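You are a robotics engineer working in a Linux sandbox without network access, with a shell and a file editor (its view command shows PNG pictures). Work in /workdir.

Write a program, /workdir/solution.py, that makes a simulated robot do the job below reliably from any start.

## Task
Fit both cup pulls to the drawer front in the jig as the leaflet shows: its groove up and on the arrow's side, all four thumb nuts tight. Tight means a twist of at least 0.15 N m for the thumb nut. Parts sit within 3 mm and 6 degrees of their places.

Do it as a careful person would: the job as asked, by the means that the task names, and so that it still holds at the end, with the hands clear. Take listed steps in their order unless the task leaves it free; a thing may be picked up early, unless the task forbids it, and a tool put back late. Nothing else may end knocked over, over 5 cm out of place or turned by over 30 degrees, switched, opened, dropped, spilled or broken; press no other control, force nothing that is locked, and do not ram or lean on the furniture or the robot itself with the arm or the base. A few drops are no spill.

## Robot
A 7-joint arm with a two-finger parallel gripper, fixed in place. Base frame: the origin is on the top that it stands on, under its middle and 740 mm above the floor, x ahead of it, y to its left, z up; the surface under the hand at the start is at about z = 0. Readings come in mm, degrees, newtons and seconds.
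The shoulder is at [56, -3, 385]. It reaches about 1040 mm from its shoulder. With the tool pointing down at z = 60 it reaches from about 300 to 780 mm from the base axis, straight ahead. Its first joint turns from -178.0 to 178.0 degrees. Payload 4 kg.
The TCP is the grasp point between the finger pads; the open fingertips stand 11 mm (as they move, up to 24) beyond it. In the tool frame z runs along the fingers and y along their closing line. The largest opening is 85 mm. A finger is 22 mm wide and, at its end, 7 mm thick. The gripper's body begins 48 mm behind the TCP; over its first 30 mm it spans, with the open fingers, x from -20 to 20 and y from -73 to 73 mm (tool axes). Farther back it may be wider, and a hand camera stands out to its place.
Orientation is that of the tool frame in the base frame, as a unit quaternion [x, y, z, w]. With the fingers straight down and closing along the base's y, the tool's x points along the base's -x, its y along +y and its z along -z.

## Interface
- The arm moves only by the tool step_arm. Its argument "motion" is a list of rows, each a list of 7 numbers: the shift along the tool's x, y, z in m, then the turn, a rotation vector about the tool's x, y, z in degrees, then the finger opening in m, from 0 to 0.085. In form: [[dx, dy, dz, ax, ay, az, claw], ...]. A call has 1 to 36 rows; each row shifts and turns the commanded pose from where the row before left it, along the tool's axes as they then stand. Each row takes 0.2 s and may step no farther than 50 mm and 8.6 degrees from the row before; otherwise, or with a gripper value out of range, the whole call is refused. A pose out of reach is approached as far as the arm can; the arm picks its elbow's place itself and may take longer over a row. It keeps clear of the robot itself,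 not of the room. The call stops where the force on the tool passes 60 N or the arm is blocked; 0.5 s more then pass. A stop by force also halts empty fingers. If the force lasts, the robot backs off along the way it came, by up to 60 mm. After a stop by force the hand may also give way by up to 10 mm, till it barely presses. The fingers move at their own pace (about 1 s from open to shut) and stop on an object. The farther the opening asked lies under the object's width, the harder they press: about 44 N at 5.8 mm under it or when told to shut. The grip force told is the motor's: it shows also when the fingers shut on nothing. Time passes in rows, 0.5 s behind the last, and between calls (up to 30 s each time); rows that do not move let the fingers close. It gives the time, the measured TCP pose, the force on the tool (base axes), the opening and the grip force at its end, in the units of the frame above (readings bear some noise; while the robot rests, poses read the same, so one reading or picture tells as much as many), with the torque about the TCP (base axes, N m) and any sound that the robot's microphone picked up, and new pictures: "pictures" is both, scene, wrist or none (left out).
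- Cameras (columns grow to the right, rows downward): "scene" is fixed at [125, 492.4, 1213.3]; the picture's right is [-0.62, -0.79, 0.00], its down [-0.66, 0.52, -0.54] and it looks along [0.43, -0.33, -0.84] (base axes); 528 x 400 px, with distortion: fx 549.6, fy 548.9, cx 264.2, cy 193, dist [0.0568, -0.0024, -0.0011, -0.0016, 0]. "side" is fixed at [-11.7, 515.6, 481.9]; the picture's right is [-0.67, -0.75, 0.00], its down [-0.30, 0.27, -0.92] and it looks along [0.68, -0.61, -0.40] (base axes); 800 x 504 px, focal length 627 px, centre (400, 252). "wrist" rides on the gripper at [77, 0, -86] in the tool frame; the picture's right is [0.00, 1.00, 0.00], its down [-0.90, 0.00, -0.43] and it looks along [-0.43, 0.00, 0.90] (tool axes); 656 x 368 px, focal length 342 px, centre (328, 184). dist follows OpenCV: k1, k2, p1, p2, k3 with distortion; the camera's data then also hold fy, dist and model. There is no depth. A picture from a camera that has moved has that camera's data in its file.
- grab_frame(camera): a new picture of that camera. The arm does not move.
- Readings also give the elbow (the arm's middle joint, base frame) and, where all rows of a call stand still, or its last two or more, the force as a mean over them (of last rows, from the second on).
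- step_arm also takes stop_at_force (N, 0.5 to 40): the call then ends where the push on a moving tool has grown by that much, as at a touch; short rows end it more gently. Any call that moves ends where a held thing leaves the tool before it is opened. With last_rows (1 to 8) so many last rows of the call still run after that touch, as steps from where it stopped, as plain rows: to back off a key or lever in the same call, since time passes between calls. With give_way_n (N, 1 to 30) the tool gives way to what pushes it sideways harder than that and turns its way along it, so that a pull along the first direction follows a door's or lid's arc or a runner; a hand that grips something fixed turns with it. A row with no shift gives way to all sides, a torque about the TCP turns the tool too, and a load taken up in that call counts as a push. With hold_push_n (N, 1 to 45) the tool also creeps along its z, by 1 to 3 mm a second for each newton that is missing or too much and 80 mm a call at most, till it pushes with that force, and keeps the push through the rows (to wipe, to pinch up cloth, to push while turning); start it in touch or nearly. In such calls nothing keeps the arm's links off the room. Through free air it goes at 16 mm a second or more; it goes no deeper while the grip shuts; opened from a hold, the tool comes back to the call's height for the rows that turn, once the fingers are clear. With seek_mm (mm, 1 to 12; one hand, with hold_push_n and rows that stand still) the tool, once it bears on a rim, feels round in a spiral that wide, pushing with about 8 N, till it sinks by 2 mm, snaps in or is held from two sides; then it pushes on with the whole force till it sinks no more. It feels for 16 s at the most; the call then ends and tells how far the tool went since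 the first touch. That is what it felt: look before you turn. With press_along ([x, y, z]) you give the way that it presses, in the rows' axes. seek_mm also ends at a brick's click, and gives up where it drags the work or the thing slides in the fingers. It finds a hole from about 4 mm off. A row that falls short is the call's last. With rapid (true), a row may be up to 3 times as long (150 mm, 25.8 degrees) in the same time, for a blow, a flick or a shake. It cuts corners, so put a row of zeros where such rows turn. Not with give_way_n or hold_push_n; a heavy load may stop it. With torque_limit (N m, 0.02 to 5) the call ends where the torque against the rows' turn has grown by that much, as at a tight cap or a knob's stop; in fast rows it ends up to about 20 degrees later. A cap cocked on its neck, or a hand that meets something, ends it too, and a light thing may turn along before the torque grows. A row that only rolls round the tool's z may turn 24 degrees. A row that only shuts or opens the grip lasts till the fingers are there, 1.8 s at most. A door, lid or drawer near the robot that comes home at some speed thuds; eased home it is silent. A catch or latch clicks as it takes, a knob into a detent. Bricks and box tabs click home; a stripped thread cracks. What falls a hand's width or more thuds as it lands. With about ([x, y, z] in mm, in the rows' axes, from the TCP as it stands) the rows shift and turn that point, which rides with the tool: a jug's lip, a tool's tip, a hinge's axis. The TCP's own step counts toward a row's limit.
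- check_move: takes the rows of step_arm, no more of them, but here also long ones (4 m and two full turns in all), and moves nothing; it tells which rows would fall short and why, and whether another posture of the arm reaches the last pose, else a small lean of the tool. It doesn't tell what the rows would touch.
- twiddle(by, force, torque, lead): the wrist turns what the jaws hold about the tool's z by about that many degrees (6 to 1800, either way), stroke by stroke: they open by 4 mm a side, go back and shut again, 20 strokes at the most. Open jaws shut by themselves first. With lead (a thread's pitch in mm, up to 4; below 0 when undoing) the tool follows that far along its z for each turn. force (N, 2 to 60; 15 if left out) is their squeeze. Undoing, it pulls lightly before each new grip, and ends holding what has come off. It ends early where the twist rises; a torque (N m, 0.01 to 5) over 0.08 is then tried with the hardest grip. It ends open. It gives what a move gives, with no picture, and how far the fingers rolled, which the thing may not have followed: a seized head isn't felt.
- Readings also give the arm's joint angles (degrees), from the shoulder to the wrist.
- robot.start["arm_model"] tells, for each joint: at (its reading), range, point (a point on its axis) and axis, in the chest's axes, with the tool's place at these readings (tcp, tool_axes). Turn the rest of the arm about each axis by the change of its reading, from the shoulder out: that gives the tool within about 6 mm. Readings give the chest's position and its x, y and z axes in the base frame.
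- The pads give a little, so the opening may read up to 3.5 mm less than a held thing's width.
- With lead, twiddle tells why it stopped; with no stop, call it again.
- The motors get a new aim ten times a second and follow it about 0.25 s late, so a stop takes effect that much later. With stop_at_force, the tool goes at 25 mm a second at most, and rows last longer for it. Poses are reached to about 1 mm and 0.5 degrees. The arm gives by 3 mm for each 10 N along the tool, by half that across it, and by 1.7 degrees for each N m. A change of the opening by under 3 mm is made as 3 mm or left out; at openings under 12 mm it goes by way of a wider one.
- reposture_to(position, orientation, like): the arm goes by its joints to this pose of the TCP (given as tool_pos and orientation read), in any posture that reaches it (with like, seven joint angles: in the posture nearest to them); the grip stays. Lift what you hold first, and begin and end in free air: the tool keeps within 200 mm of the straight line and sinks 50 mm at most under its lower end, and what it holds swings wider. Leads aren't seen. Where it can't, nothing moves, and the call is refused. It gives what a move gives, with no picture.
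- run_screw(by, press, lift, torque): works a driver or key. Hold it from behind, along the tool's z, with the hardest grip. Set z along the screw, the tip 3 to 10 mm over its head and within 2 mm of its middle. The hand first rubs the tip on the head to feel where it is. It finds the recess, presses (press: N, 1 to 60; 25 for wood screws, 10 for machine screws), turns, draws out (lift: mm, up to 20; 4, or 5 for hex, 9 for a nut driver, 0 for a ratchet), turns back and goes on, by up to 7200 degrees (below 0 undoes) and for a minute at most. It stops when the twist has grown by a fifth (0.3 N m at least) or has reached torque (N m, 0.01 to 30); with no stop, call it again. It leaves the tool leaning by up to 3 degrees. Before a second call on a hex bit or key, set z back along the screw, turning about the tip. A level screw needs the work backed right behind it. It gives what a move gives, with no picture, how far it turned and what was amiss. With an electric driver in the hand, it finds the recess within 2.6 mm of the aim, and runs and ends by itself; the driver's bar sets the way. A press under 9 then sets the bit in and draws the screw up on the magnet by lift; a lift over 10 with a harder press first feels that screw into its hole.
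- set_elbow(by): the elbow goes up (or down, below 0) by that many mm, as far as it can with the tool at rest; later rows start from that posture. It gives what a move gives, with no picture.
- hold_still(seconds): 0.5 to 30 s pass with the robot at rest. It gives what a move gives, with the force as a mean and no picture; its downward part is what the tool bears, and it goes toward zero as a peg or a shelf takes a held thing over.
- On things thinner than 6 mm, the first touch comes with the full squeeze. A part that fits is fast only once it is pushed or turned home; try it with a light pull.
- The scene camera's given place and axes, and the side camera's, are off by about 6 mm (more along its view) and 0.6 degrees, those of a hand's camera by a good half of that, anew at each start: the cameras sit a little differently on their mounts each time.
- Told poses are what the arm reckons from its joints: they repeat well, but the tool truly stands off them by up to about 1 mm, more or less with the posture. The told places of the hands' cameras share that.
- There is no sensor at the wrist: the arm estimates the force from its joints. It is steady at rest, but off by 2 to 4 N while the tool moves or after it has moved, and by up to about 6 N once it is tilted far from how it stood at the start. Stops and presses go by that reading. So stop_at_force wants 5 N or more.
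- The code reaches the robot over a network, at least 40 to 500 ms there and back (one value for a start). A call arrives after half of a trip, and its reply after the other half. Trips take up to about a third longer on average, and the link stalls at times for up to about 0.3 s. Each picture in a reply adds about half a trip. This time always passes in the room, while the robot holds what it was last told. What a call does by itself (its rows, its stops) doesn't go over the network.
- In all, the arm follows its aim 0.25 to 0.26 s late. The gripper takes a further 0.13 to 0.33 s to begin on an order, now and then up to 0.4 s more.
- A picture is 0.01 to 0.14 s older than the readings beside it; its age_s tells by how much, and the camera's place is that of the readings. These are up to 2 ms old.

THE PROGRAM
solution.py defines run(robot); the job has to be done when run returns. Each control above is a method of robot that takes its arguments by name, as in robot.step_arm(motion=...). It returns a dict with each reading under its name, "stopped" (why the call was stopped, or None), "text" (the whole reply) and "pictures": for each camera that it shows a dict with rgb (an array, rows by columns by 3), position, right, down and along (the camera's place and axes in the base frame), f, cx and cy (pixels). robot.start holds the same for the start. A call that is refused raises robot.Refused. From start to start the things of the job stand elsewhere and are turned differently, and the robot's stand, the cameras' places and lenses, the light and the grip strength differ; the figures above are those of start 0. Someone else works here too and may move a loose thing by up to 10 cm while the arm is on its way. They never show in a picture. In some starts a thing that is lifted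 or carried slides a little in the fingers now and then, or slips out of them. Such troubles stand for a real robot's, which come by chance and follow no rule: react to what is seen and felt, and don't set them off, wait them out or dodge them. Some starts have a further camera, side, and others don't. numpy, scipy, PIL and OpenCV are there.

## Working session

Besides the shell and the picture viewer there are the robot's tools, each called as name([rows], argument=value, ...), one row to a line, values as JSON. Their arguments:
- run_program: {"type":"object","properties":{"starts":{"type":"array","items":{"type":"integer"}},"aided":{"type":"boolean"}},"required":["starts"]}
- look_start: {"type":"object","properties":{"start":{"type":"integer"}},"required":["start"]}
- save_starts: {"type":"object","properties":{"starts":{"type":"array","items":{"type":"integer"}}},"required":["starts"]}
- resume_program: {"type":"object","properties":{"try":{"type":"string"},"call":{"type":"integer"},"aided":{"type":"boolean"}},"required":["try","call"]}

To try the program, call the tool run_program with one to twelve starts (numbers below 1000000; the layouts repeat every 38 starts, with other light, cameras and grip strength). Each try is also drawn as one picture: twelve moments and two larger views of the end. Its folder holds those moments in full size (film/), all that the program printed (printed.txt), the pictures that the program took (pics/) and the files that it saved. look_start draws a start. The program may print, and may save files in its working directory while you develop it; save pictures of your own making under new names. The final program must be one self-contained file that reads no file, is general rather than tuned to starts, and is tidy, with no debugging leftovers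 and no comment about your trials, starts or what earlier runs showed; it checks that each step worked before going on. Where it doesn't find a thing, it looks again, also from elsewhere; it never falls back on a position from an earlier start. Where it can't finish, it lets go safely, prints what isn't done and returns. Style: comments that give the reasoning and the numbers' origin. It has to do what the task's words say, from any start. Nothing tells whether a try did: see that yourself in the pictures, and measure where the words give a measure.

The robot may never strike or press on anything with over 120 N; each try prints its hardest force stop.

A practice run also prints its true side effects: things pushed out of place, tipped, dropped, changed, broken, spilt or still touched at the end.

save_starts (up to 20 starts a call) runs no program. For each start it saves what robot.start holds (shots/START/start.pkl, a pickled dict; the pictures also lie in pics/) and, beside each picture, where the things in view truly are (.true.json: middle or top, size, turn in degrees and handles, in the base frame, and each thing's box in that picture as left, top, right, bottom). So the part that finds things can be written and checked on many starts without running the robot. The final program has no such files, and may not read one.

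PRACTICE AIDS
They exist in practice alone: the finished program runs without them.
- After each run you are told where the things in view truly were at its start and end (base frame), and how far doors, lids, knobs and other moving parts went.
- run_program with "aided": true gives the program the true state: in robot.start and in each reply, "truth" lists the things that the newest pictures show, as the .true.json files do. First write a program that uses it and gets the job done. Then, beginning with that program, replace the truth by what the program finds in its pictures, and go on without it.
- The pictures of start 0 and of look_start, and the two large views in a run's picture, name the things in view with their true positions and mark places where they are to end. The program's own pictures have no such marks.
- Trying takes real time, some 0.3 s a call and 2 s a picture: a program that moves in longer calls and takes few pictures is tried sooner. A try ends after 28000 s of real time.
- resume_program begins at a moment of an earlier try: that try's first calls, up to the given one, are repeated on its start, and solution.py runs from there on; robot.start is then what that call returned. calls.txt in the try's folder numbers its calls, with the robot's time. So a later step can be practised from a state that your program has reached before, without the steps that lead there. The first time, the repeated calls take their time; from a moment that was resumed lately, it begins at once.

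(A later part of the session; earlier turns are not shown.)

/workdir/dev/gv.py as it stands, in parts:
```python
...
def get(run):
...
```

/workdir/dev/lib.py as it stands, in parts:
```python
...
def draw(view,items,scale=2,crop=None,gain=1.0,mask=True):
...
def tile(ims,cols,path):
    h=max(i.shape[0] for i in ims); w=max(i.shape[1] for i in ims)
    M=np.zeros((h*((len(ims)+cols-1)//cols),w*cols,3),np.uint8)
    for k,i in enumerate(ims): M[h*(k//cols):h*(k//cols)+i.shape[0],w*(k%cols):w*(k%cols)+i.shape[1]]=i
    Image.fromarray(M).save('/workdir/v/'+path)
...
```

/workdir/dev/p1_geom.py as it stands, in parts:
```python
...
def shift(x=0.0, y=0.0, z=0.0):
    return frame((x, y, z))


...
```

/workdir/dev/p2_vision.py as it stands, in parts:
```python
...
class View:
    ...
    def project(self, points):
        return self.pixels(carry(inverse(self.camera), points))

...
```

```bash
cd /workdir/dev; cat p8_job.py; cat xl.py; cat rp.py; cat lib.py; cat gv.py; cat ed.py
```

```text
# ------------------------------------------------------------------ the job

TRIES = 7
TOUCH = 6.0       # N; the arm's estimate of the force is off by up to 4 N
TWIST = 0.25      # N m; the task's 0.15, and 0.1 by which the arm's estimate may be off


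class Job:
    def __init__(self, robot):
        self.bench = Bench(robot)
        self.arm = self.bench.arm
        self.tight = set()

    # -------------------------------------------------------------- taking a part

    def choose_grip(self, kind, pose, views, place):
        """The least strained way to take a part and bring it home: the part's aspect, the grip,
        its pose at the end and whether that is its home.  A pull that lies too askew for that
        is brought to a free spot of the mat in a better stance."""
        room = self.bench.room(without=pose)
        room.add_rails(views, carry(pose, kind.points))
        takes = [(grip.cost + room.strain(part, grip, (4, 8)), part, grip)
                 for grip in kind.grips for part in kind.aspects(pose)]
        takes = sorted((take for take in takes if take[0] < math.inf), key=lambda take: take[0])
        homes = [(0, home) for home in kind.aspects(raised(place.pose(self.bench.jig), kind.short))]
        for ends in (homes, self.spare_spots(kind, room)):
            ways = [(cost + extra + room.strain(end, grip), part, grip, end)
                    for cost, part, grip in takes[:24] for extra, end in ends]
            cost, *way = min(ways, key=lambda way: way[0], default=(math.inf,))
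            if cost < math.inf:
                return *way, ends is homes
        return None

    def spare_spots(self, kind, room):
        """Poses in which a pull may be laid on the mat, each with how much it is disliked."""
        jig, spots = self.bench.jig, []
        if kind is PULLS:
            for x, yaw, roll in itertools.product((-120, 0, 120), (0, 90, 180, -90),
                                                  (25, 45, -10, -40, 70, 100)):
                pose = jig @ flat(x, 112, 0, yaw) @ turn(x=roll)
                pose = raised(pose, jig[2, 3] + MAT_Z - carry(pose, PULL)[:, 2].min())
                if room.gap(carry(pose, filled(PULL, 8)) * (1, 1, 0), 12) > -MAT_Z - 5:
                    spots.append((3 * abs(roll - 25), pose))
        return spots

    def reach_for(self, kind, pose, tool, grip):
        """Brings the open fingers round a part; gives how far the tool stands off its aim."""
        bench, arm = self.bench, self.arm
        before = tool @ shift(z=-grip.back)
        view = bench.go(before, grip.opening)
        # A last look from close by, since it may have been moved while the arm was on its way.
        seen = kind.fit([view], pose, (2, 2, 0, 0, 0, 2), FAR[1:], flat(*pose[:3, 3]))
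        if seen is None or beside_by(seen, pose) > 3:
            raise Setback(f"the {kind.name} is no longer where it was")
        tool = shift(*(seen - pose)[:3, 3]) @ tool
        arm.move(tool @ shift(z=2 - grip.back), tool, step=5, still=1, stop_at_force=TOUCH)
        off = (inverse(tool) @ arm.pose)[:3, 3]
        if off[2] < -2:
            bench.move(before, step=8)
            raise Setback(f"the fingers met something on their way to the {kind.name}")
        return off

    def take(self, kind, pose, part, grip):
        bench, arm = self.bench, self.arm
        off = self.reach_for(kind, pose, part @ grip.pose, grip)
        # The pads give by up to 3.5 mm.
        if not -4 < arm.grip(0) - grip.width < 2:
            arm.grip(grip.opening)
            bench.move(arm.pose @ shift(z=-grip.back), step=8)
            raise Setback(f"the fingers didn't close on the {kind.name} as meant")
        bench.loose[kind] = [other for other in bench.loose[kind] if other is not pose]
        # The fingers have centred it between them.
        bench.held = Held(kind, grip, grip.pose @ shift(off[0], 0, off[2]), part)
        bench.move(raised(arm.aim, 12), step=4)

    def fetch(self, place):
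        """Takes a loose part for a place; gives the pose that it is to have there."""
        bench, kind = self.bench, place.kind
        for _ in range(4):
            for hint in itertools.islice(bench.hints(kind, place.pose(bench.jig)), 20):
                pose, views = bench.measure(kind, hint)
                way = None if pose is None else self.choose_grip(kind, pose, views, place)
                if way:
                    break
            else:
                raise Setback(f"no loose {kind.name} can be found and taken")
            part, grip, end, home = way
            self.take(kind, pose, part, grip)
            if home:
                return end
            self.lay_down(end)
        raise Setback(f"the {kind.name} doesn't come to lie so that it can be fitted")

    def has_slipped_out(self):
        return self.arm.width < self.bench.held.grip.width - 6

    def check_hold(self, view=None):
        """Makes sure of the held part and, with a picture, measures how it lies in the hand.
        Between flat pads it can only slide along them and turn about the closing line."""
        bench, held = self.bench, self.bench.held
        if self.has_slipped_out():
            raise Setback(f"the {held.kind.name} has slipped out of the fingers")
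        if view:
            guess = view.tool @ inverse(held.tool)
            axes = shift(*(guess - view.tool)[:3, 3]) @ view.tool
            pose = held.kind.fit([view], guess, held.kind.slide, FAR, axes)
            if pose is not None and view.tells_apart(pose, guess, held.kind.points):
                bench.held = held._replace(tool=inverse(pose) @ view.tool)
            view.hide(carry(view.tool @ inverse(bench.held.tool), held.kind.points))

    # -------------------------------------------------------------- putting it down

    def let_go(self):
        """Opens the fingers and draws them back the way they came; gives the part's pose."""
        bench, held = self.bench, self.bench.held
        pose = self.arm.pose @ inverse(held.tool)
        self.arm.grip(held.grip.opening)
        bench.held = None
        bench.loose[held.kind].append(pose)
        bench.move(self.arm.pose @ shift(z=-held.grip.back), step=8)
        return pose

    def lay_down(self, spot):
        bench = self.bench
        self.check_hold(bench.go(raised(spot @ bench.held.tool, 20)))
        self.arm.move(raised(spot @ bench.held.tool, -4), step=3, stop_at_force=TOUCH)
        self.let_go()

    def seat_of(self, place, view):
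        """Where a part's home is right now, from what it is to go on."""
        bench, kind = self.bench, place.kind
        z = place.pose(bench.jig)[2, 3]
        if kind is FRONTS:
            # It hides the studs, so they are taken from where the pulls were seen to sit.
            studs = np.vstack([carry(bench.fitted[Place(PULLS, x)],
                                     box((STUD_X, -STUD_X), (STUD_Y,), (0,))) for x in POCKETS])
            along = np.array(STUDS) @ studs
            yaw = math.degrees(math.atan2(along[1], along[0]))
            return flat(*studs.mean(0)[:2], z, yaw) @ shift(y=-HOLE_Y)
        if kind is PULLS:
            jig, share, count = fit_pose([view], JIG_EDGES, bench.jig, (2, 2, 0, 0, 0, 0.2), FAR)
            if share > 0.5 and count > 40:
                return place.pose(jig)
        elif kind is WASHERS:
            hole = carry(bench.fitted[FRONT_PLACE], (place.x, HOLE_Y, 0))
            tip = flat(*hole[:2], bench.jig[2, 3] + STUD_Z)
            tip, share, count = fit_pose([view], stud_edges, tip, (2, 2, 0, 0, 0, 0), FAR[1:])
            if share > 0.5 and count > 12:
                return flat(*tip[:2, 3], z)
        else:
            # Against its washer the stud hardly shows, but the washer is centred within 0.5 mm.
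            washer = flat(*bench.fitted[Place(WASHERS, place.x)][:2, 3], z - NUT_THICK)
            view.hide(carry(washer, STUD_OVER_WASHER), 2)
            washer = WASHERS.fit([view], washer, (2, 2, 0, 0, 0, 0), FAR[1:])
            if washer is not None:
                return flat(*washer[:2, 3], z)
        raise Setback(f"the seat of {place} isn't where it was")

    def insert(self, place, end):
        """Lowers the held part into its seat, and feels for the way in if it catches."""
        bench, arm, kind = self.bench, self.arm, place.kind
        caught = kind.lead_in - kind.short
        for _ in range(3):
            # High enough for the camera to see the seat past the part.
            view = bench.go(raised(end @ bench.held.tool, caught + 25))
            self.check_hold(view)
            seat = raised(self.seat_of(place, view), kind.short)
            end = min(kind.aspects(seat), key=lambda aspect: apart(aspect, end)[1])
            tool = end @ bench.held.tool
            if not arm.settle(raised(tool, caught + 4)):
                raise Setback(f"the way to {place} was stopped ({arm.reply['stopped']})")
            arm.move(raised(tool, -kind.press), step=2, stop_at_force=TOUCH)
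            self.check_hold()
            if arm.pose[2, 3] - tool[2, 3] > 1.8:
                arm.move(still=2, hold_push_n=TOUCH, seek_mm=3,
                         press_along=(-arm.pose[2, :3]).tolist())
                self.check_hold()
            # What has gone 3 mm down its stud stays there: a nut would lift all with it.
            if arm.pose[2, 3] - tool[2, 3] < max(caught - 3, 1.8):
                return
            bench.move(raised(arm.pose, 10), step=4)
        raise Setback(f"{place} doesn't go in")

    def fit_part(self, place):
        bench, kind = self.bench, place.kind
        self.insert(place, self.fetch(place))
        left = self.let_go()
        home = place.pose(bench.jig)
        # A nut stays as high as it was let go; the other parts are home by now.
        expected = flat(*left[:2, 3], (left if kind is NUTS else home)[2, 3], yaw_of(home))
        pose = bench.inspect(place, expected)
        if (pose is None or beside_by(pose, home) > 4 or abs(pose[2, 3] - expected[2, 3]) > 2.5
                or tilt_of(pose) > 6):
            raise Setback(f"{place} isn't seen to sit right")
        bench.loose[kind] = [other for other in bench.loose[kind] if other is not left]
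        bench.fitted[place] = pose

    # -------------------------------------------------------------- tightening

    def twist(self, place):
        """Turns a nut on its stud until it resists; tells whether that was with twist enough."""
        bench, arm = self.bench, self.arm
        nut, grip = bench.fitted[place], NUTS.grips[0]
        # A stroke rolls the hand by 150 degrees.  It begins half of that off the middle of the
        # last joint's range, or else the elbow swings far out and drags the work about.
        start = flat(*nut[:3, 3], bearing_of(nut) + 75) @ grip.pose
        self.reach_for(NUTS, nut, start, grip)
        start = arm.aim
        # As far as the thread has to go, and two turns to spare.
        left = 720 + 360 * max(nut[2, 3] - place.pose(bench.jig)[2, 3], 0) / PITCH
        while True:
            reply = arm.use("twiddle", by=float(min(left, 900)), lead=PITCH, torque=TWIST)
            left -= max(reply["fingers rolled"], 100)
            if reply["stopped"] or left < 30:
                break
            start = raised(start, arm.pose[2, 3] - start[2, 3])
            bench.move(start @ turn(z=75), start, still=1)
        arm.grip(grip.opening + 2)
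        bench.move(raised(arm.pose, grip.back), step=8)
        # With a weak grip the fingers slip first, and the reply tells at what twist.
        slip = re.search(r"at about ([\d.]+) N m", reply["stopped"] or "")
        return "torque asked" in (reply["stopped"] or "") or bool(slip and float(slip[1]) > 0.21)

    def tighten(self, place):
        """A nut is tight if it resists and is down on its washer; higher up it would be jammed."""
        bench = self.bench
        self.tight.discard(place)
        resists = self.twist(place)
        home = place.pose(bench.jig)
        nut = bench.inspect(place, flat(*bench.fitted[place][:2, 3], home[2, 3]))
        if nut is not None:
            bench.fitted[place] = nut
        if not resists or nut is None or nut[2, 3] > home[2, 3] + 2.2:
            raise Setback(f"{place} hasn't come tight")
        self.tight.add(place)

    # -------------------------------------------------------------- the whole

    def free_hand(self):
        """A part still held goes back where it lay; one that is lost is sought where it fell."""
        bench, held = self.bench, self.bench.held
        if held and self.has_slipped_out():
            bench.loose[held.kind].append(flat(*self.arm.pose[:2, 3], bench.jig[2, 3] + REST_Z))
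            bench.held = None
        elif held:
            self.lay_down(held.origin)

    def persist(self, step, *arguments):
        for attempt in range(TRIES):
            try:
                if attempt and self.bench.jig is not None:
                    self.free_hand()
                    self.bench.follow_jig()
                return step(*arguments)
            except Setback as setback:
                print(f"Setback: {setback}.")
        raise Setback(f"{TRIES} tries have failed")

    def work(self):
        self.persist(self.bench.survey)
        for place in PLACES:
            self.persist(self.fit_part, place)
            if place.kind is NUTS:
                self.persist(self.tighten, place)
        # The later nuts draw the parts together, which may ease the earlier ones.
        for x in STUDS[:-1]:
            self.persist(self.tighten, Place(NUTS, x))

    def undone(self):
        return [f"{place} is not {'tight' if place in self.bench.fitted else 'fitted'}"
                for place in PLACES
                if place not in (self.tight if place.kind is NUTS else self.bench.fitted)]


def run(robot):
    job = Job(robot)
    try:
        job.work()
    except (Setback, robot.Refused) as trouble:
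        print(f"Stopped: {trouble}.")
        try:
            job.free_hand()
        except (Setback, robot.Refused):
            pass
    job.arm.grip(OPEN if job.bench.held else job.arm.claw)
    job.arm.move(raised(job.arm.pose, max(250 - job.arm.pose[2, 3], 0)))
    print("Not done: " + "; ".join(job.undone()) + "." if job.undone() else "Done.")


import pickle as _pickle, traceback as _tb
_run = run
class _Logged:
    def __init__(self, robot):
        self._r = robot; self.start = robot.start; self.Refused = robot.Refused
        self._f = open('log.pkl', 'wb'); self._put('start', {}, robot.start)
    def _put(self, name, kw, r):
        r = dict(r)
        if r.get('pictures'):
            r['pictures'] = {c: {**p, 'rgb': cv2.imencode('.png', np.ascontiguousarray(p['rgb'][..., :3]))[1]} for c, p in r['pictures'].items() if c == 'wrist'}
        _pickle.dump((name, kw, r), self._f); self._f.flush()
    def __getattr__(self, name):
        def call(**kw):
            try: r = getattr(self._r, name)(**kw)
            except self.Refused as e:
                self._put(name, kw, {'refused': str(e)}); raise
            self._put(name, kw, r); return r
        return call
def run(robot):
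    _run(_Logged(robot))
"""offline replay: python rp.py RUN [new] [v]   (RUN like 017_start1)"""
import sys,pickle,glob,traceback,numpy as np,cv2
from PIL import Image
np.set_printoptions(precision=1,suppress=True,linewidth=170)
def load(run):
    f=open(f'/workdir/runs/{run}/log.pkl','rb'); L=[]
    while True:
        try: L.append(pickle.load(f))
        except Exception: break
    return L
def dec(r):
    r=dict(r)
    if r.get('pictures'): r['pictures']={c:{**p,'rgb':cv2.imdecode(p['rgb'],1)} for c,p in r['pictures'].items()}
    return r
class End(BaseException): pass
class Fake:
    class Refused(Exception): pass
    def __init__(s,run,verbose=False):
        s.L=load(run); s.i=0; s.start=dec(s.L[0][2]); s.last=s.start; s.verbose=verbose; s.warned=False
    def __getattr__(s,name):
        def call(**kw):
            s.i+=1
            if s.i>=len(s.L): print('log ends'); raise End()
            n,k,r=s.L[s.i]
            if n!=name or k.get('pictures')!=kw.get('pictures'): print('diverged at',s.i,n,name); raise End()
            if 'refused' in r: raise s.Refused(r['refused'])
            s.last=dec(r)
            if s.verbose and (r.get('stopped') or name=='twiddle' or s.verbose>1): print('   #%d'%s.i,name,{a:b for a,b in k.items() if a not in('motion','pictures','press_along')},np.array(r['tool_pos']),'w',r['grip_width'],'F',np.array(r['contact_force']),r.get('fingers rolled',''),(r['stopped'] or '').replace('the force on the tool changed by as much as was asked','touch').split('; the comm')[0][:110])
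            return s.last
        return call
def source(run,new):
    if new: return ''.join(open(f).read() for f in sorted(glob.glob('/workdir/dev/p[0-9]*_*.py')))
    return open(f'/workdir/runs/{run}/solution.py').read().split('\nimport pickle as _pickle')[0]
def env(run,new):
    G={}; exec(compile(source(run,new),'sol','exec'),G); return G
def fmt(G,p,J=None):
    if p is None: return 'None'
    q=p if J is None else G['inverse'](J)@p
    e=G['Rotation'].from_matrix(q[:3,:3]).as_euler('ZYX',degrees=True)
    return '(%.1f %.1f %.1f|%.1f %.1f %.1f)'%(*q[:3,3],*e)
def trace(G,R):
    def wrap(cls,name,after):
        f=getattr(G[cls],name)
        def g(self,*a,**k):
            pre=getattr(getattr(self,'bench',self),'held',None)
            out=f(self,*a,**k); after(self,a,out,pre); return out
        setattr(G[cls],name,g)
    F=lambda p,J=None: fmt(G,p,J)
    def truth(p,kind):
        T=[t for t in R.last.get('truth',[]) if kind.name.split()[-1] in t['name']]
        if not T or p is None: return ''
        t=min(T,key=lambda t:np.linalg.norm(np.array(t['centre'][:2])-p[:2,3])); return 'true %s y%s t%s'%(np.array(t['centre']),t.get('yaw'),t.get('tilt'))
    wrap('Bench','calibrate',lambda s,a,o,p:print('#%d jig'%R.i,F(s.jig),'mount',F(s.mount,G['NOMINAL_MOUNT']),s.balance))
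    wrap('Bench','survey',lambda s,a,o,p:[print(' ',k.name,[np.round((G['inverse'](s.jig)@q)[:3,3]).astype(int).tolist() for q in v]) for k,v in s.loose.items()])
    wrap('Bench','measure',lambda s,a,o,p:print('#%d measure'%R.i,a[0].name,F(o[0]),truth(o[0],a[0])))
    wrap('Bench','inspect',lambda s,a,o,p:print('#%d  inspect'%R.i,F(o,a[0].pose(s.jig)),truth(o,a[0].kind)))
    wrap('Job','take',lambda s,a,o,p:print('#%d  took'%R.i,'lean %.0f roll %.0f'%(G['lean_of'](s.arm.pose),G['roll_of'](s.arm.pose)),'w',s.arm.width,'cost',a[3].cost,'off',F(s.bench.held.tool,a[3].pose)))
    wrap('Job','check_hold',lambda s,a,o,p:s.bench.held is p or print('#%d  SLID'%R.i,F(G['inverse'](s.bench.held.tool)@p.tool)))
    wrap('Job','seat_of',lambda s,a,o,p:print('#%d  seat'%R.i,F(o,a[0].pose(s.bench.jig))))
    wrap('Job','insert',lambda s,a,o,p:print('#%d  in'%R.i,F(s.arm.pose@G['inverse'](s.bench.held.tool),a[0].pose(s.bench.jig))))
def play(run,new=False,verbose=1,hook=None,quiet=False):
    G=env(run,new); R=Fake(run,0 if quiet else verbose)
    if not quiet: trace(G,R)
    if hook: hook(G,R)
    try: G['run'](R)
    except End: pass
    return G,R
if __name__=='__main__':
    play(sys.argv[1],'new' in sys.argv,2 if 'v' in sys.argv else 1)
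import glob,sys
_src=''.join(open(f).read() for f in sorted(glob.glob('/workdir/dev/p[0-9]*_*.py')))
exec(compile(_src,'parts','exec'))
from PIL import Image
def draw(view,items,scale=2,crop=None,gain=1.0,mask=True):
    im=np.clip(view.rgb*gain,0,255).astype(np.uint8)
    if mask: im=np.where(view.free[...,None]>0,im,im//2+np.uint8([0,0,50]))
    im=cv2.resize(np.ascontiguousarray(im),None,fx=scale,fy=scale,interpolation=cv2.INTER_CUBIC)
    for pose,model,*c in items:
        e=model((inverse(pose)@view.camera)[:3,3]) if callable(model) else model
        for u,v in (view.project(carry(pose,e[:,:3]))+.5)*scale-.5:
            if abs(u)<9999 and abs(v)<9999: cv2.circle(im,(int(round(u*8)),int(round(v*8))),8,c[0] if c else (0,255,0),-1,shift=3)
    if crop: im=im[int(crop[1]*scale):int(crop[3]*scale),int(crop[0]*scale):int(crop[2]*scale)]
    return im
def tile(ims,cols,path):
    h=max(i.shape[0] for i in ims); w=max(i.shape[1] for i in ims)
    M=np.zeros((h*((len(ims)+cols-1)//cols),w*cols,3),np.uint8)
    for k,i in enumerate(ims): M[h*(k//cols):h*(k//cols)+i.shape[0],w*(k%cols):w*(k%cols)+i.shape[1]]=i
    Image.fromarray(M).save('/workdir/v/'+path)
np.set_printoptions(precision=2,suppress=True,linewidth=160)
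"""collect the calibrated views of a run: dict call -> reply, plus mount/balance/jig"""
from rp import *
import lib
from lib import View
def get(run):
    import os
    p=f'/workdir/runs/{run}/cal.pkl'
    if not os.path.exists(p):
        out={}
        def hook(G,R):
            f=G['Bench'].calibrate
            def g(s,*a):
                f(s,*a); out.update(mount=s.mount,balance=s.balance,jig=s.jig); raise End()
            G['Bench'].calibrate=g
        play(run,hook=hook,quiet=True); pickle.dump(out,open(p,'wb'))
    C=pickle.load(open(p,'rb')); L=load(run)
    return (lambda i: View(dec(L[i][2]),C['mount'],C['balance'])),C['jig'],L
def sub(f,a,b,n=1):
    s=open('/workdir/dev/'+f).read(); assert a in s,(f,a); open('/workdir/dev/'+f,'w').write(s.replace(a,b,n))
```

```bash
cd /workdir; ls runs | tail -30; ls; ls v | tail
```

```text
007_start0
007_start1
007_start11
007_start14
007_start19
007_start3
007_start31
007_start38
007_start4
007_start6
007_start69
007_start8
008_start1
009_start1
010_start1
011_start1
012_start1
013_start1
014_start1
015_start1
016_start1
017_start1
018_start0
018_start10
018_start12
018_start2
018_start31
018_start5
018_start7
018_start9
__pycache__
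dev
pics
runs
shots
solution.py
start0
v
a.png
b.png
m0.png
m1.png
m2.png
m3.png
```

```bash
cd /workdir/dev; cat /tmp/r10.txt | cut -c1-200 | head -230
```

```text
#9 jig (600.3 -88.7 0.2|0.1 0.0 -0.0) mount (1.0 1.5 7.8|-0.3 -0.0 0.2) [0.9 0.9 1.2]
  pull [[265, -50, 38], [265, 65, 38]]
  drawer front [[0, -103, 34]]
  washer [[-236, -15, 17], [-295, -15, 20], [-295, -70, 19], [-235, -71, 18]]
  thumb nut [[-291, 111, 30], [-233, 112, 29], [-292, 53, 29], [-217, 71, 25]]
#15 measure pull (865.2 -139.0 37.9|0.1 -0.0 -0.0) true [ 865. -140.   41.] y-180.0 t0
#19  took lean 20 roll -10 w 41.4 cost 0 off (0.2 0.0 0.3|0.0 0.0 0.0)
#21  SLID (-0.3 0.0 -0.6|-0.0 -1.2 0.1)
Setback: the seat of the pull at +75 mm along the jig isn't where it was.
   #24 step_arm {'stop_at_force': 6.0} [ 863.3 -139.7   47. ] w 41.4 F [-0.7 -1.6  2.3]  stopped in row 8: touch
#31 measure pull (866.1 -139.6 40.2|-0.3 0.0 -0.0) true [ 866. -141.   43.] y180.0 t2
#35  took lean 20 roll -10 w 41.4 cost 0 off (0.3 -0.0 0.3|0.0 0.0 0.0)
Setback: the seat of the pull at +75 mm along the jig isn't where it was.
   #40 step_arm {'stop_at_force': 6.0} [ 864.  -139.7   47.6] w 41.4 F [-0.6 -0.7  1.7]  stopped in row 8: touch
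#47 measure pull (867.0 -139.5 39.0|-0.4 -0.0 0.0) true [ 867. -141.   43.] y180.0 t2
#51  took lean 20 roll -9 w 41.4 cost 0 off (0.1 -0.0 0.1|0.0 0.0 0.0)
Setback: the seat of the pull at +75 mm along the jig isn't where it was.
   #56 step_arm {'stop_at_force': 6.0} [ 863.8 -139.3   46.5] w 41.4 F [ 0.3 -1.7  2.4]  stopped in row 9: touch
#63 measure pull (866.8 -138.9 40.7|-0.5 0.0 0.0) true [ 867. -140.   43.] y180.0 t2
#67  took lean 20 roll -9 w 41.4 cost 0 off (-0.0 0.0 -0.2|0.0 0.0 0.0)
Setback: the seat of the pull at +75 mm along the jig isn't where it was.
#71  SLID (-1.8 0.0 3.6|-0.2 1.4 -0.2)
   #72 step_arm {'stop_at_force': 6.0} [ 863.8 -139.4   52.4] w 42.2 F [ 1.2 -1.3  0.5]  stopped in row 7: touch
#79 measure pull (866.8 -139.2 40.8|-0.9 0.0 -0.0) true [ 867. -140.   43.] y180.0 t2
#83  took lean 20 roll -9 w 42.2 cost 0 off (0.0 0.0 -0.1|0.0 0.0 0.0)
Setback: the seat of the pull at +75 mm along the jig isn't where it was.
   #88 step_arm {'stop_at_force': 6.0} [ 863.9 -138.8   48. ] w 42.2 F [ 0.9 -1.2  2.1]  stopped in row 9: touch
#95 measure pull (866.8 -138.4 40.4|-0.7 0.0 0.0) true [ 867. -140.   43.] y180.0 t2
#99  took lean 20 roll -9 w 42.2 cost 0 off (-0.5 -0.0 -0.1|0.0 0.0 0.0)
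#101  SLID (-2.5 0.1 4.8|-0.0 3.5 0.4)
#101  seat (-0.2 0.0 -0.0|0.0 0.0 -0.0)
   #105 step_arm {'stop_at_force': 6.0} [672.7 -88.5  68.7] w 42.2 F [-0.7 -1.6  3.2]  stopped in row 4: touch
   #106 step_arm {'hold_push_n': 6.0, 'seek_mm': 3} [671.2 -88.6  67.1] w 42.2 F [ 0.6 -1.   1.3]  stopped in row 3: it sank and bears again, or is held from two sides
#106  in (-1.6 -0.1 0.8|0.1 0.1 -0.3)
#111  inspect (-0.4 0.1 0.2|0.3 -0.0 0.0) true [674. -90.  57.] y-180.0 t0
#113 measure pull (865.0 -23.9 38.2|-0.1 0.0 -0.0) true [865. -25.  41.] y-180.0 t0
#117  took lean 15 roll -2 w 41.4 cost 0 off (-0.2 0.0 0.5|0.0 0.0 0.0)
Setback: the seat of the pull at -75 mm along the jig isn't where it was.
#121  SLID (-0.7 0.0 -0.3|-0.2 -0.6 0.3)
   #122 step_arm {'stop_at_force': 6.0} [862.9 -23.5  46.2] w 41.4 F [-0.4 -2.   0.6]  stopped in row 8: touch
#129 measure pull (865.5 -23.1 39.5|0.1 -0.0 -0.0) true [866. -24.  43.] y-180.0 t1
#133  took lean 20 roll -2 w 41.4 cost 0 off (0.2 0.0 0.8|0.0 0.0 0.0)
#135  SLID (-1.9 -0.0 3.6|-0.1 1.2 -0.0)
#135  seat (0.1 0.0 -0.0|0.0 -0.0 0.0)
   #137 step_arm {'stop_at_force': 6.0} [523.3 -88.7  66.2] w 42.2 F [ 0.3 -1.7  2.4]  stopped in row 6: touch
#137  in (-0.0 0.1 1.7|-0.2 -0.1 0.1)
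#142  inspect (0.5 0.2 0.6|0.0 -0.0 0.0) true [526. -90.  57.] y-180.0 t0
#144 measure drawer front (600.9 -191.9 35.6|0.1 -0.0 0.0) true [ 600. -193.   27.] y-180.0 t0
#148  took lean 0 roll -20 w 58.1 cost 0 off (0.2 0.0 0.5|0.0 0.0 0.0)
#150  seat (0.1 0.2 0.0|-0.0 -0.0 0.0)
   #155 step_arm {'stop_at_force': 6.0} [601.8 -88.9  75.4] w 58.1 F [-0.4 -0.2  2.2]  stopped in row 20: touch
#155  in (1.3 -0.2 1.7|0.1 -0.4 0.1)
#160  inspect (0.2 0.3 1.2|0.0 -0.0 0.0) true [600. -90.  63.] y180.0 t0
#162 measure washer (365.4 -104.1 19.9|0.1 0.0 -0.0) true [ 365. -105.   19.] y-180.0 t0
#166  took lean 0 roll -19 w 17.9 cost 0 off (-0.2 -0.0 0.0|0.0 0.0 0.0)
#168  seat (0.7 -0.3 0.0|-0.1 -0.0 0.0)
#170  in (1.4 -0.5 5.2|-15.1 0.1 0.1)
#175  inspect (0.4 -0.3 1.1|0.0 -0.0 0.0) true [707. -96.  72.] y166.0 t0
#177 measure washer (365.6 -159.2 20.1|-0.0 0.0 -0.0) true [ 365. -160.   19.] y-180.0 t0
#181  took lean 0 roll -28 w 17.9 cost 0 off (0.4 0.0 0.7|0.0 0.0 0.0)
#183  seat (0.5 -0.4 0.0|-0.1 -0.0 0.0)
#188  in (0.2 -0.1 4.4|-14.9 -0.0 0.0)
#193  inspect (0.5 -0.3 0.9|-0.1 -0.0 0.0) true [643. -96.  72.] y164.0 t0
#195 measure washer (305.4 -104.3 20.8|0.1 0.0 -0.0) true [ 305. -105.   19.] y-180.0 t0
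#199  took lean 0 roll 7 w 16.7 cost 15 off (0.6 -0.0 -0.3|0.0 0.0 0.0)
   #201 step_arm {} [520.7 -96.1 131.5] w 0.0 F [ 0.1 -0.5  1.9]  stopped in row 11: the held thing left the tool
Setback: a move was stopped (stopped in row 11: the held thing left the tool; the commanded pose is now the measured one).
#205 measure washer None 
#207 measure washer (471.8 -111.0 74.7|0.1 0.0 -0.0) true [ 471. -112.   72.] y56.0 t180
#211  took lean 0 roll -15 w 17.5 cost 15 off (0.3 0.0 -0.3|0.0 0.0 0.0)
#213  seat (1.1 0.0 0.0|-0.1 -0.0 0.0)
#216  in (1.5 -0.0 4.4|-15.0 -0.1 0.0)
#221  inspect (1.3 0.1 1.6|-0.0 -0.0 0.0) true [558. -96.  72.] y47.0 t180
#223 measure washer (305.7 -159.3 20.4|0.1 0.0 -0.0) true [ 305. -160.   19.] y-180.0 t0
#227  took lean 0 roll -3 w 16.7 cost 15 off (0.7 0.0 0.2|0.0 0.0 0.0)
#229  SLID (0.5 -0.0 1.6|0.0 -1.1 0.0)
#229  seat (0.8 0.0 0.0|-0.1 -0.0 0.0)
#231  in (0.8 0.5 5.0|-14.9 -0.1 -0.1)
#236  inspect (1.3 0.3 0.5|-0.1 -0.0 0.0) true [494. -96.  72.] y-174.0 t0
#238 measure thumb nut (382.3 -17.0 22.1|0.4 -0.0 0.0) true [382. -18.  16.] y133.0 t0
#242  took lean 0 roll 27 w 21.3 cost 0 off (0.2 -0.0 -0.5|0.0 0.0 0.0)
#244  seat (-0.1 -0.4 -0.0|-0.1 -0.0 0.0)
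   #249 step_arm {'stop_at_force': 6.0} [707.2 -95.  105.9] w 21.3 F [ 1.3 -0.7  2.1]  stopped in row 8: touch
#249  in (-0.3 -0.4 5.4|-15.0 -0.2 -0.2)
#254  inspect (0.4 -0.6 5.7|-0.1 -0.0 0.0) true [707. -96.  85.] y148.0 t0
   #257 twiddle {'by': 900.0, 'lead': 0.8, 'torque': 0.25} [707.  -95.3 102.2] w 32.7 F [-0.3 -0.4  0.7] 900.0 
   #259 twiddle {'by': 900.0, 'lead': 0.8, 'torque': 0.25} [706.9 -95.5  99.1] w 33.1 F [ 0.3 -0.7 -0.1] 900.0 
   #261 twiddle {'by': 900.0, 'lead': 0.8, 'torque': 0.25} [706.8 -94.6  97.6] w 32.3 F [-0.1 -1.2  0.8] 366.0 the twist at the wrist rose to the torque asked for
#266  inspect (0.1 -0.1 1.5|-0.1 -0.0 0.0) true [707. -96.  80.] y125.0 t0
#268 measure thumb nut (365.4 26.0 22.7|0.0 -0.0 0.0) true [365.  25.  16.] y180.0 t0
#272  took lean 0 roll 5 w 22.0 cost 0 off (0.3 0.0 -0.2|0.0 0.0 0.0)
#274  seat (0.1 -0.3 -0.0|-0.1 -0.0 0.0)
   #277 step_arm {'stop_at_force': 6.0} [644.  -95.1 106.5] w 22.0 F [-0.1 -0.5  2.9]  stopped in row 8: touch
#277  in (0.4 -0.4 6.2|-15.0 -0.1 -0.1)
#282  inspect (0.5 -0.2 5.6|0.1 -0.0 0.0) true [643. -96.  85.] y165.0 t0
   #285 twiddle {'by': 900.0, 'lead': 0.8, 'torque': 0.25} [642.6 -94.7 102.1] w 32.3 F [ 0.9 -0.9  1.5] 900.0 
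   #287 twiddle {'by': 900.0, 'lead': 0.8, 'torque': 0.25} [642.4 -94.8  98.7] w 32.3 F [1.5 0.2 0.7] 900.0 
   #289 twiddle {'by': 900.0, 'lead': 0.8, 'torque': 0.25} [643.4 -95.7  97.1] w 32.3 F [1.6 0.3 0.7] 386.0 the twist at the wrist rose to the torque asked for
#294  inspect (0.3 0.5 0.6|-0.0 -0.0 0.0) true [643. -96.  80.] y141.0 t0
#296 measure thumb nut (305.8 -34.1 22.7|-0.1 -0.0 0.0) true [305. -35.  16.] y180.0 t0
Setback: the thumb nut is no longer where it was.
#301 measure thumb nut None 
#303 measure thumb nut (362.1 -64.7 22.7|0.1 0.0 -0.0) true [362. -66.  16.] y178.0 t0
#307  took lean 0 roll 3 w 21.7 cost 0 off (0.4 0.0 -0.3|0.0 0.0 0.0)
Setback: the seat of the thumb nut at -43 mm along the jig isn't where it was.
   #310 step_arm {} [363.8 -64.7 127.8] w 0.0 F [ 1.6 -1.5  2.2]  stopped in row 9: the held thing left the tool
Setback: a move was stopped (stopped in row 9: the held thing left the tool; the commanded pose is now the measured one).
#315 measure thumb nut (398.1 -69.5 21.6|0.4 0.0 0.0) true [398. -70.  16.] y-180.0 t0
#319  took lean 0 roll 3 w 21.3 cost 0 off (0.2 -0.0 -0.2|0.0 0.0 0.0)
Setback: the seat of the thumb nut at -43 mm along the jig isn't where it was.
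   #323 step_arm {'stop_at_force': 6.0} [399.1 -69.1  35.5] w 21.3 F [-0.4  0.   1.8]  stopped in row 8: touch
#330 measure thumb nut (399.4 -69.3 21.3|0.1 0.0 0.0) true [399. -70.  16.] y-180.0 t0
#334  took lean 0 roll 3 w 21.3 cost 0 off (0.4 -0.0 -0.1|0.0 0.0 0.0)
Setback: the seat of the thumb nut at -43 mm along the jig isn't where it was.
   #338 step_arm {'stop_at_force': 6.0} [400.4 -69.7  35.3] w 21.3 F [ 0.5 -0.1  2.3]  stopped in row 8: touch
#345 measure thumb nut (400.8 -69.5 21.8|-0.3 0.0 -0.0) true [401. -71.  16.] y-180.0 t0
#349  took lean 0 roll 4 w 21.3 cost 0 off (-0.0 0.0 -0.0|0.0 0.0 0.0)
#351  seat (5.9 1.1 0.0|-0.1 -0.0 0.0)
   #356 step_arm {'stop_at_force': 6.0} [556.6 -94.4 105.6] w 21.3 F [ 1.2 -0.9  2.1]  stopped in row 8: touch
#356  in (5.9 1.0 5.5|-14.9 -0.0 0.1)
#361  inspect (6.1 1.1 5.4|0.1 -0.0 0.0) true [557. -96.  85.] y-180.0 t0
Setback: the thumb nut at -43 mm along the jig isn't seen to sit right.
#366 measure thumb nut (556.9 -94.2 91.5|-0.1 0.0 -0.0) true [557. -96.  85.] y-180.0 t0
#370  took lean 0 roll 4 w 21.3 cost 0 off (0.1 0.0 0.4|0.0 0.0 0.0)
#372  seat (-0.4 0.8 -0.0|-0.0 -0.0 0.0)
   #377 step_arm {'stop_at_force': 6.0} [557.4 -94.9 105.2] w 21.3 F [ 1.6 -0.8  2.5]  stopped in row 8: touch
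#377  in (-0.7 0.6 5.5|-15.1 -0.0 0.0)
#382  inspect (-0.7 0.7 5.7|-0.0 -0.0 0.0) true [557. -96.  85.] y-180.0 t0
   #385 twiddle {'by': 900.0, 'lead': 0.8, 'torque': 0.25} [556.5 -94.8 102.6] w 32.7 F [ 1.1 -0.6  0.3] 900.0 
   #387 twiddle {'by': 900.0, 'lead': 0.8, 'torque': 0.25} [556.5 -95.3  99. ] w 33.4 F [ 0.2 -0.4  1.3] 900.0 
   #389 twiddle {'by': 900.0, 'lead': 0.8, 'torque': 0.25} [556.8 -94.5  97.4] w 33.1 F [ 0.6 -0.2  0.6] 370.0 the twist at the wrist rose to the torque asked for
#395  inspect (-1.6 -0.3 -1.1|0.2 -0.0 0.0) true [557. -96.  80.] y158.0 t0
#396 measure thumb nut None 
Setback: no loose thumb nut can be found and taken.
#415 measure thumb nut (305.0 25.8 22.3|-0.3 -0.0 0.0) true [305.  25.  16.] y180.0 t0
#419  took lean 10 roll 6 w 22.0 cost 10 off (0.0 -0.0 0.2|0.0 0.0 0.0)
   #421 step_arm {} [465.7 -76.9 135.3] w 0.0 F [0.  0.8 1. ]  stopped in row 9: the held thing left the tool
Setback: a move was stopped (stopped in row 9: the held thing left the tool; the commanded pose is now the measured one).
#425 measure thumb nut None 
#430 measure thumb nut None 
Setback: no loose thumb nut can be found and taken.
Setback: no loose thumb nut can be found and taken.
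Setback: no loose thumb nut can be found and taken.
Setback: no loose thumb nut can be found and taken.
Setback: no loose thumb nut can be found and taken.
Stopped: 7 tries have failed.
Not done: the thumb nut at -107 mm along the jig is not fitted.
```

```bash
cd /workdir/dev; (python rp.py 018_start7 > /tmp/r7.txt 2>&1 &  python rp.py 018_start0 > /tmp/r0.txt 2>&1; wait); cut -c1-200 /tmp/r7.txt | head -70; echo; cut -c1-200 /tmp/r0.txt | head -60
```

```text
#9 jig (600.3 -40.2 -0.0|-0.1 -0.0 -0.0) mount (1.3 4.3 0.4|0.2 0.1 -0.2) [1.  1.  1.1]
  pull [[265, -49, 39], [265, 65, 39]]
  drawer front [[0, -104, 35]]
  washer [[-236, -16, 18], [-296, -16, 19], [-295, -71, 20], [-236, -71, 18], [70, -247, 20], [63, -271, 22]]
  thumb nut [[-291, 111, 30], [-291, 53, 29], [-233, 111, 30], [-234, 54, 24]]
#15 measure pull (865.3 -90.3 38.9|-0.5 0.0 0.0) true [865. -90.  41.] y-180.0 t0
#19  took lean 20 roll -6 w 41.7 cost 0 off (-0.2 0.0 1.1|0.0 0.0 0.0)
   #20 step_arm {} [861.7 -90.4  98.2] w 30.8 F [-0.2 -0.7  0.7]  stopped in row 2: the held thing left the tool
Setback: a move was stopped (stopped in row 2: the held thing left the tool; the commanded pose is now the measured one).
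#25 measure pull (869.9 -95.5 43.2|-4.1 -1.2 8.6) true [870. -96.  48.] y176.0 t9
#29  took lean 22 roll -1 w 41.7 cost 0 off (-0.9 0.0 0.8|0.0 0.0 0.0)
#31  SLID (0.2 0.1 -2.1|0.1 -0.9 0.1)
Setback: the seat of the pull at +75 mm along the jig isn't where it was.
   #34 step_arm {'stop_at_force': 6.0} [867.5 -96.3  49.6] w 41.7 F [-1.5 -0.6  1.5]  stopped in row 9: touch
#41 measure pull (865.4 24.8 37.4|-0.2 -0.0 -0.0) true [865.  25.  41.] y-180.0 t0
#45  took lean 20 roll 2 w 41.7 cost 0 off (-0.5 0.0 -0.5|0.0 0.0 0.0)
Setback: the seat of the pull at +75 mm along the jig isn't where it was.
#49  SLID (0.3 0.0 -1.3|-0.2 -1.7 -0.4)
   #50 step_arm {'stop_at_force': 6.0} [862.   25.2  46. ] w 41.7 F [-0.4 -0.8  0.5]  stopped in row 9: touch
#57 measure pull (865.7 25.1 38.5|-0.4 0.0 -0.0) true [866.  25.  41.] y180.0 t0
#61  took lean 20 roll 2 w 41.7 cost 0 off (-0.2 0.0 -0.3|0.0 0.0 0.0)
#63  SLID (0.5 -0.0 -0.4|-0.5 -1.4 -0.4)
Setback: the seat of the pull at +75 mm along the jig isn't where it was.
   #66 step_arm {'stop_at_force': 6.0} [862.4  25.2  46.9] w 41.7 F [ 0.4 -0.9  1.6]  stopped in row 8: touch
#73 measure pull (865.9 24.9 39.7|-0.6 0.0 0.0) true [866.  25.  43.] y180.0 t1
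#77  took lean 20 roll 2 w 42.1 cost 0 off (-0.4 -0.0 0.2|0.0 0.0 0.0)
Setback: the seat of the pull at +75 mm along the jig isn't where it was.
   #82 step_arm {'stop_at_force': 6.0} [862.8  25.   47. ] w 41.7 F [-0.3 -1.  -0.7]  stopped in row 8: touch
#89 measure pull (866.2 -93.3 40.2|-3.4 -0.0 0.0) true [867. -93.  43.] y177.0 t2
#93  took lean 20 roll -3 w 41.7 cost 0 off (-0.1 0.0 0.2|0.0 0.0 0.0)
#95  SLID (0.9 0.0 0.1|-0.3 1.5 -0.2)
Setback: the seat of the pull at +75 mm along the jig isn't where it was.
   #98 step_arm {'stop_at_force': 6.0} [862.8 -93.1  47.8] w 41.7 F [-1.4 -1.3  0.4]  stopped in row 9: touch
#105 measure pull (865.9 -93.4 40.9|-3.7 -0.0 -0.0) true [866. -93.  43.] y176.0 t2
#109  took lean 20 roll -3 w 41.7 cost 0 off (-0.3 -0.0 1.2|0.0 0.0 0.0)
#111  SLID (-1.2 0.0 1.3|-0.2 2.0 -0.1)
Setback: the seat of the pull at +75 mm along the jig isn't where it was.
Stopped: 7 tries have failed.
Not done: the pull at +75 mm along the jig is not fitted; the pull at -75 mm along the jig is not fitted; the drawer front at +0 mm along the jig is not fitted; the washer at +107 mm along the jig is 

#9 jig (650.6 -40.5 -0.0|-0.2 -0.0 -0.0) mount (0.5 2.8 0.7|-0.1 -0.1 -0.2) [0.9 0.9 1.2]
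  pull [[265, 66, 37], [291, -36, 27]]
  drawer front [[0, -104, 35]]
  washer [[-236, -16, 18], [-295, -16, 19], [-295, -71, 20], [-235, -71, 20], [147, -254, 18], [251, -58, 19]]
  thumb nut [[-234, 54, 25], [-233, 111, 29], [-291, 111, 29], [-292, 53, 28]]
#15 measure pull (915.7 24.9 38.5|-0.2 -0.0 0.0) true [915.  25.  41.] y180.0 t0
#19  took lean 25 roll 2 w 41.6 cost 0 off (-0.8 -0.0 0.8|0.0 0.0 0.0)
#21  SLID (-1.3 0.1 0.5|0.0 -0.7 0.0)
#21  seat (0.2 -0.4 -0.0|0.0 0.0 -0.0)
   #24 step_arm {'stop_at_force': 6.0} [722.4 -41.1  61.4] w 41.6 F [-1.5 -0.2 -1.2]  stopped in row 6: touch
#24  in (0.0 -0.4 0.9|-0.0 -0.4 0.1)
#29  inspect (0.1 -0.1 0.6|0.3 0.0 0.0) true [726. -40.  57.] y180.0 t0
#31 measure pull (941.2 -77.4 27.3|77.6 -1.7 45.7) true [944. -77.  30.] y-102.0 t49
Setback: no loose pull can be found and taken.
#50 measure pull (941.5 -77.5 26.9|77.6 -2.0 45.9) true [944. -77.  30.] y-102.0 t49
Setback: no loose pull can be found and taken.
#69 measure pull (941.3 -77.4 27.0|77.7 -1.8 45.7) true [944. -77.  30.] y-102.0 t49
Setback: no loose pull can be found and taken.
#88 measure pull (941.6 -77.4 27.1|77.7 -2.0 45.4) true [944. -77.  30.] y-102.0 t49
Setback: no loose pull can be found and taken.
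#107 measure pull (941.3 -77.5 26.8|77.6 -1.8 45.6) true [944. -77.  30.] y-102.0 t49
Setback: no loose pull can be found and taken.
#126 measure pull (941.5 -77.6 26.7|77.5 -1.6 45.7) true [944. -77.  30.] y-102.0 t49
Setback: no loose pull can be found and taken.
#145 measure pull (941.5 -77.4 26.7|77.4 -1.4 46.0) true [944. -77.  30.] y-102.0 t49
Setback: no loose pull can be found and taken.
Stopped: 7 tries have failed.
Not done: the pull at -75 mm along the jig is not fitted; the drawer front at +0 mm along the jig is not fitted; the washer at +107 mm along the jig is not fitted; the washer at +43 mm along the jig i
```

```bash
cd /workdir/dev; cat > a1.py <<'EOF'
import gv,lib
from lib import *
V,jig,L=gv.get('018_start10')
ims=[]
for i in (244,274,309,321,351,372):
    while not L[i][2].get('pictures'): i-=1
    v=V(i); x={244:107,274:43}.get(i,-43)
    w=jig@shift(x,-6,73); u,vv=v.project(w[:3,3])
    ims.append(draw(v,[(w,washer_edges)],4,(int(u)-50,int(vv)-45,int(u)+50,int(vv)+45)))
tile(ims,3,'a.png')
EOF
python a1.py
```

```text
(no output)
```

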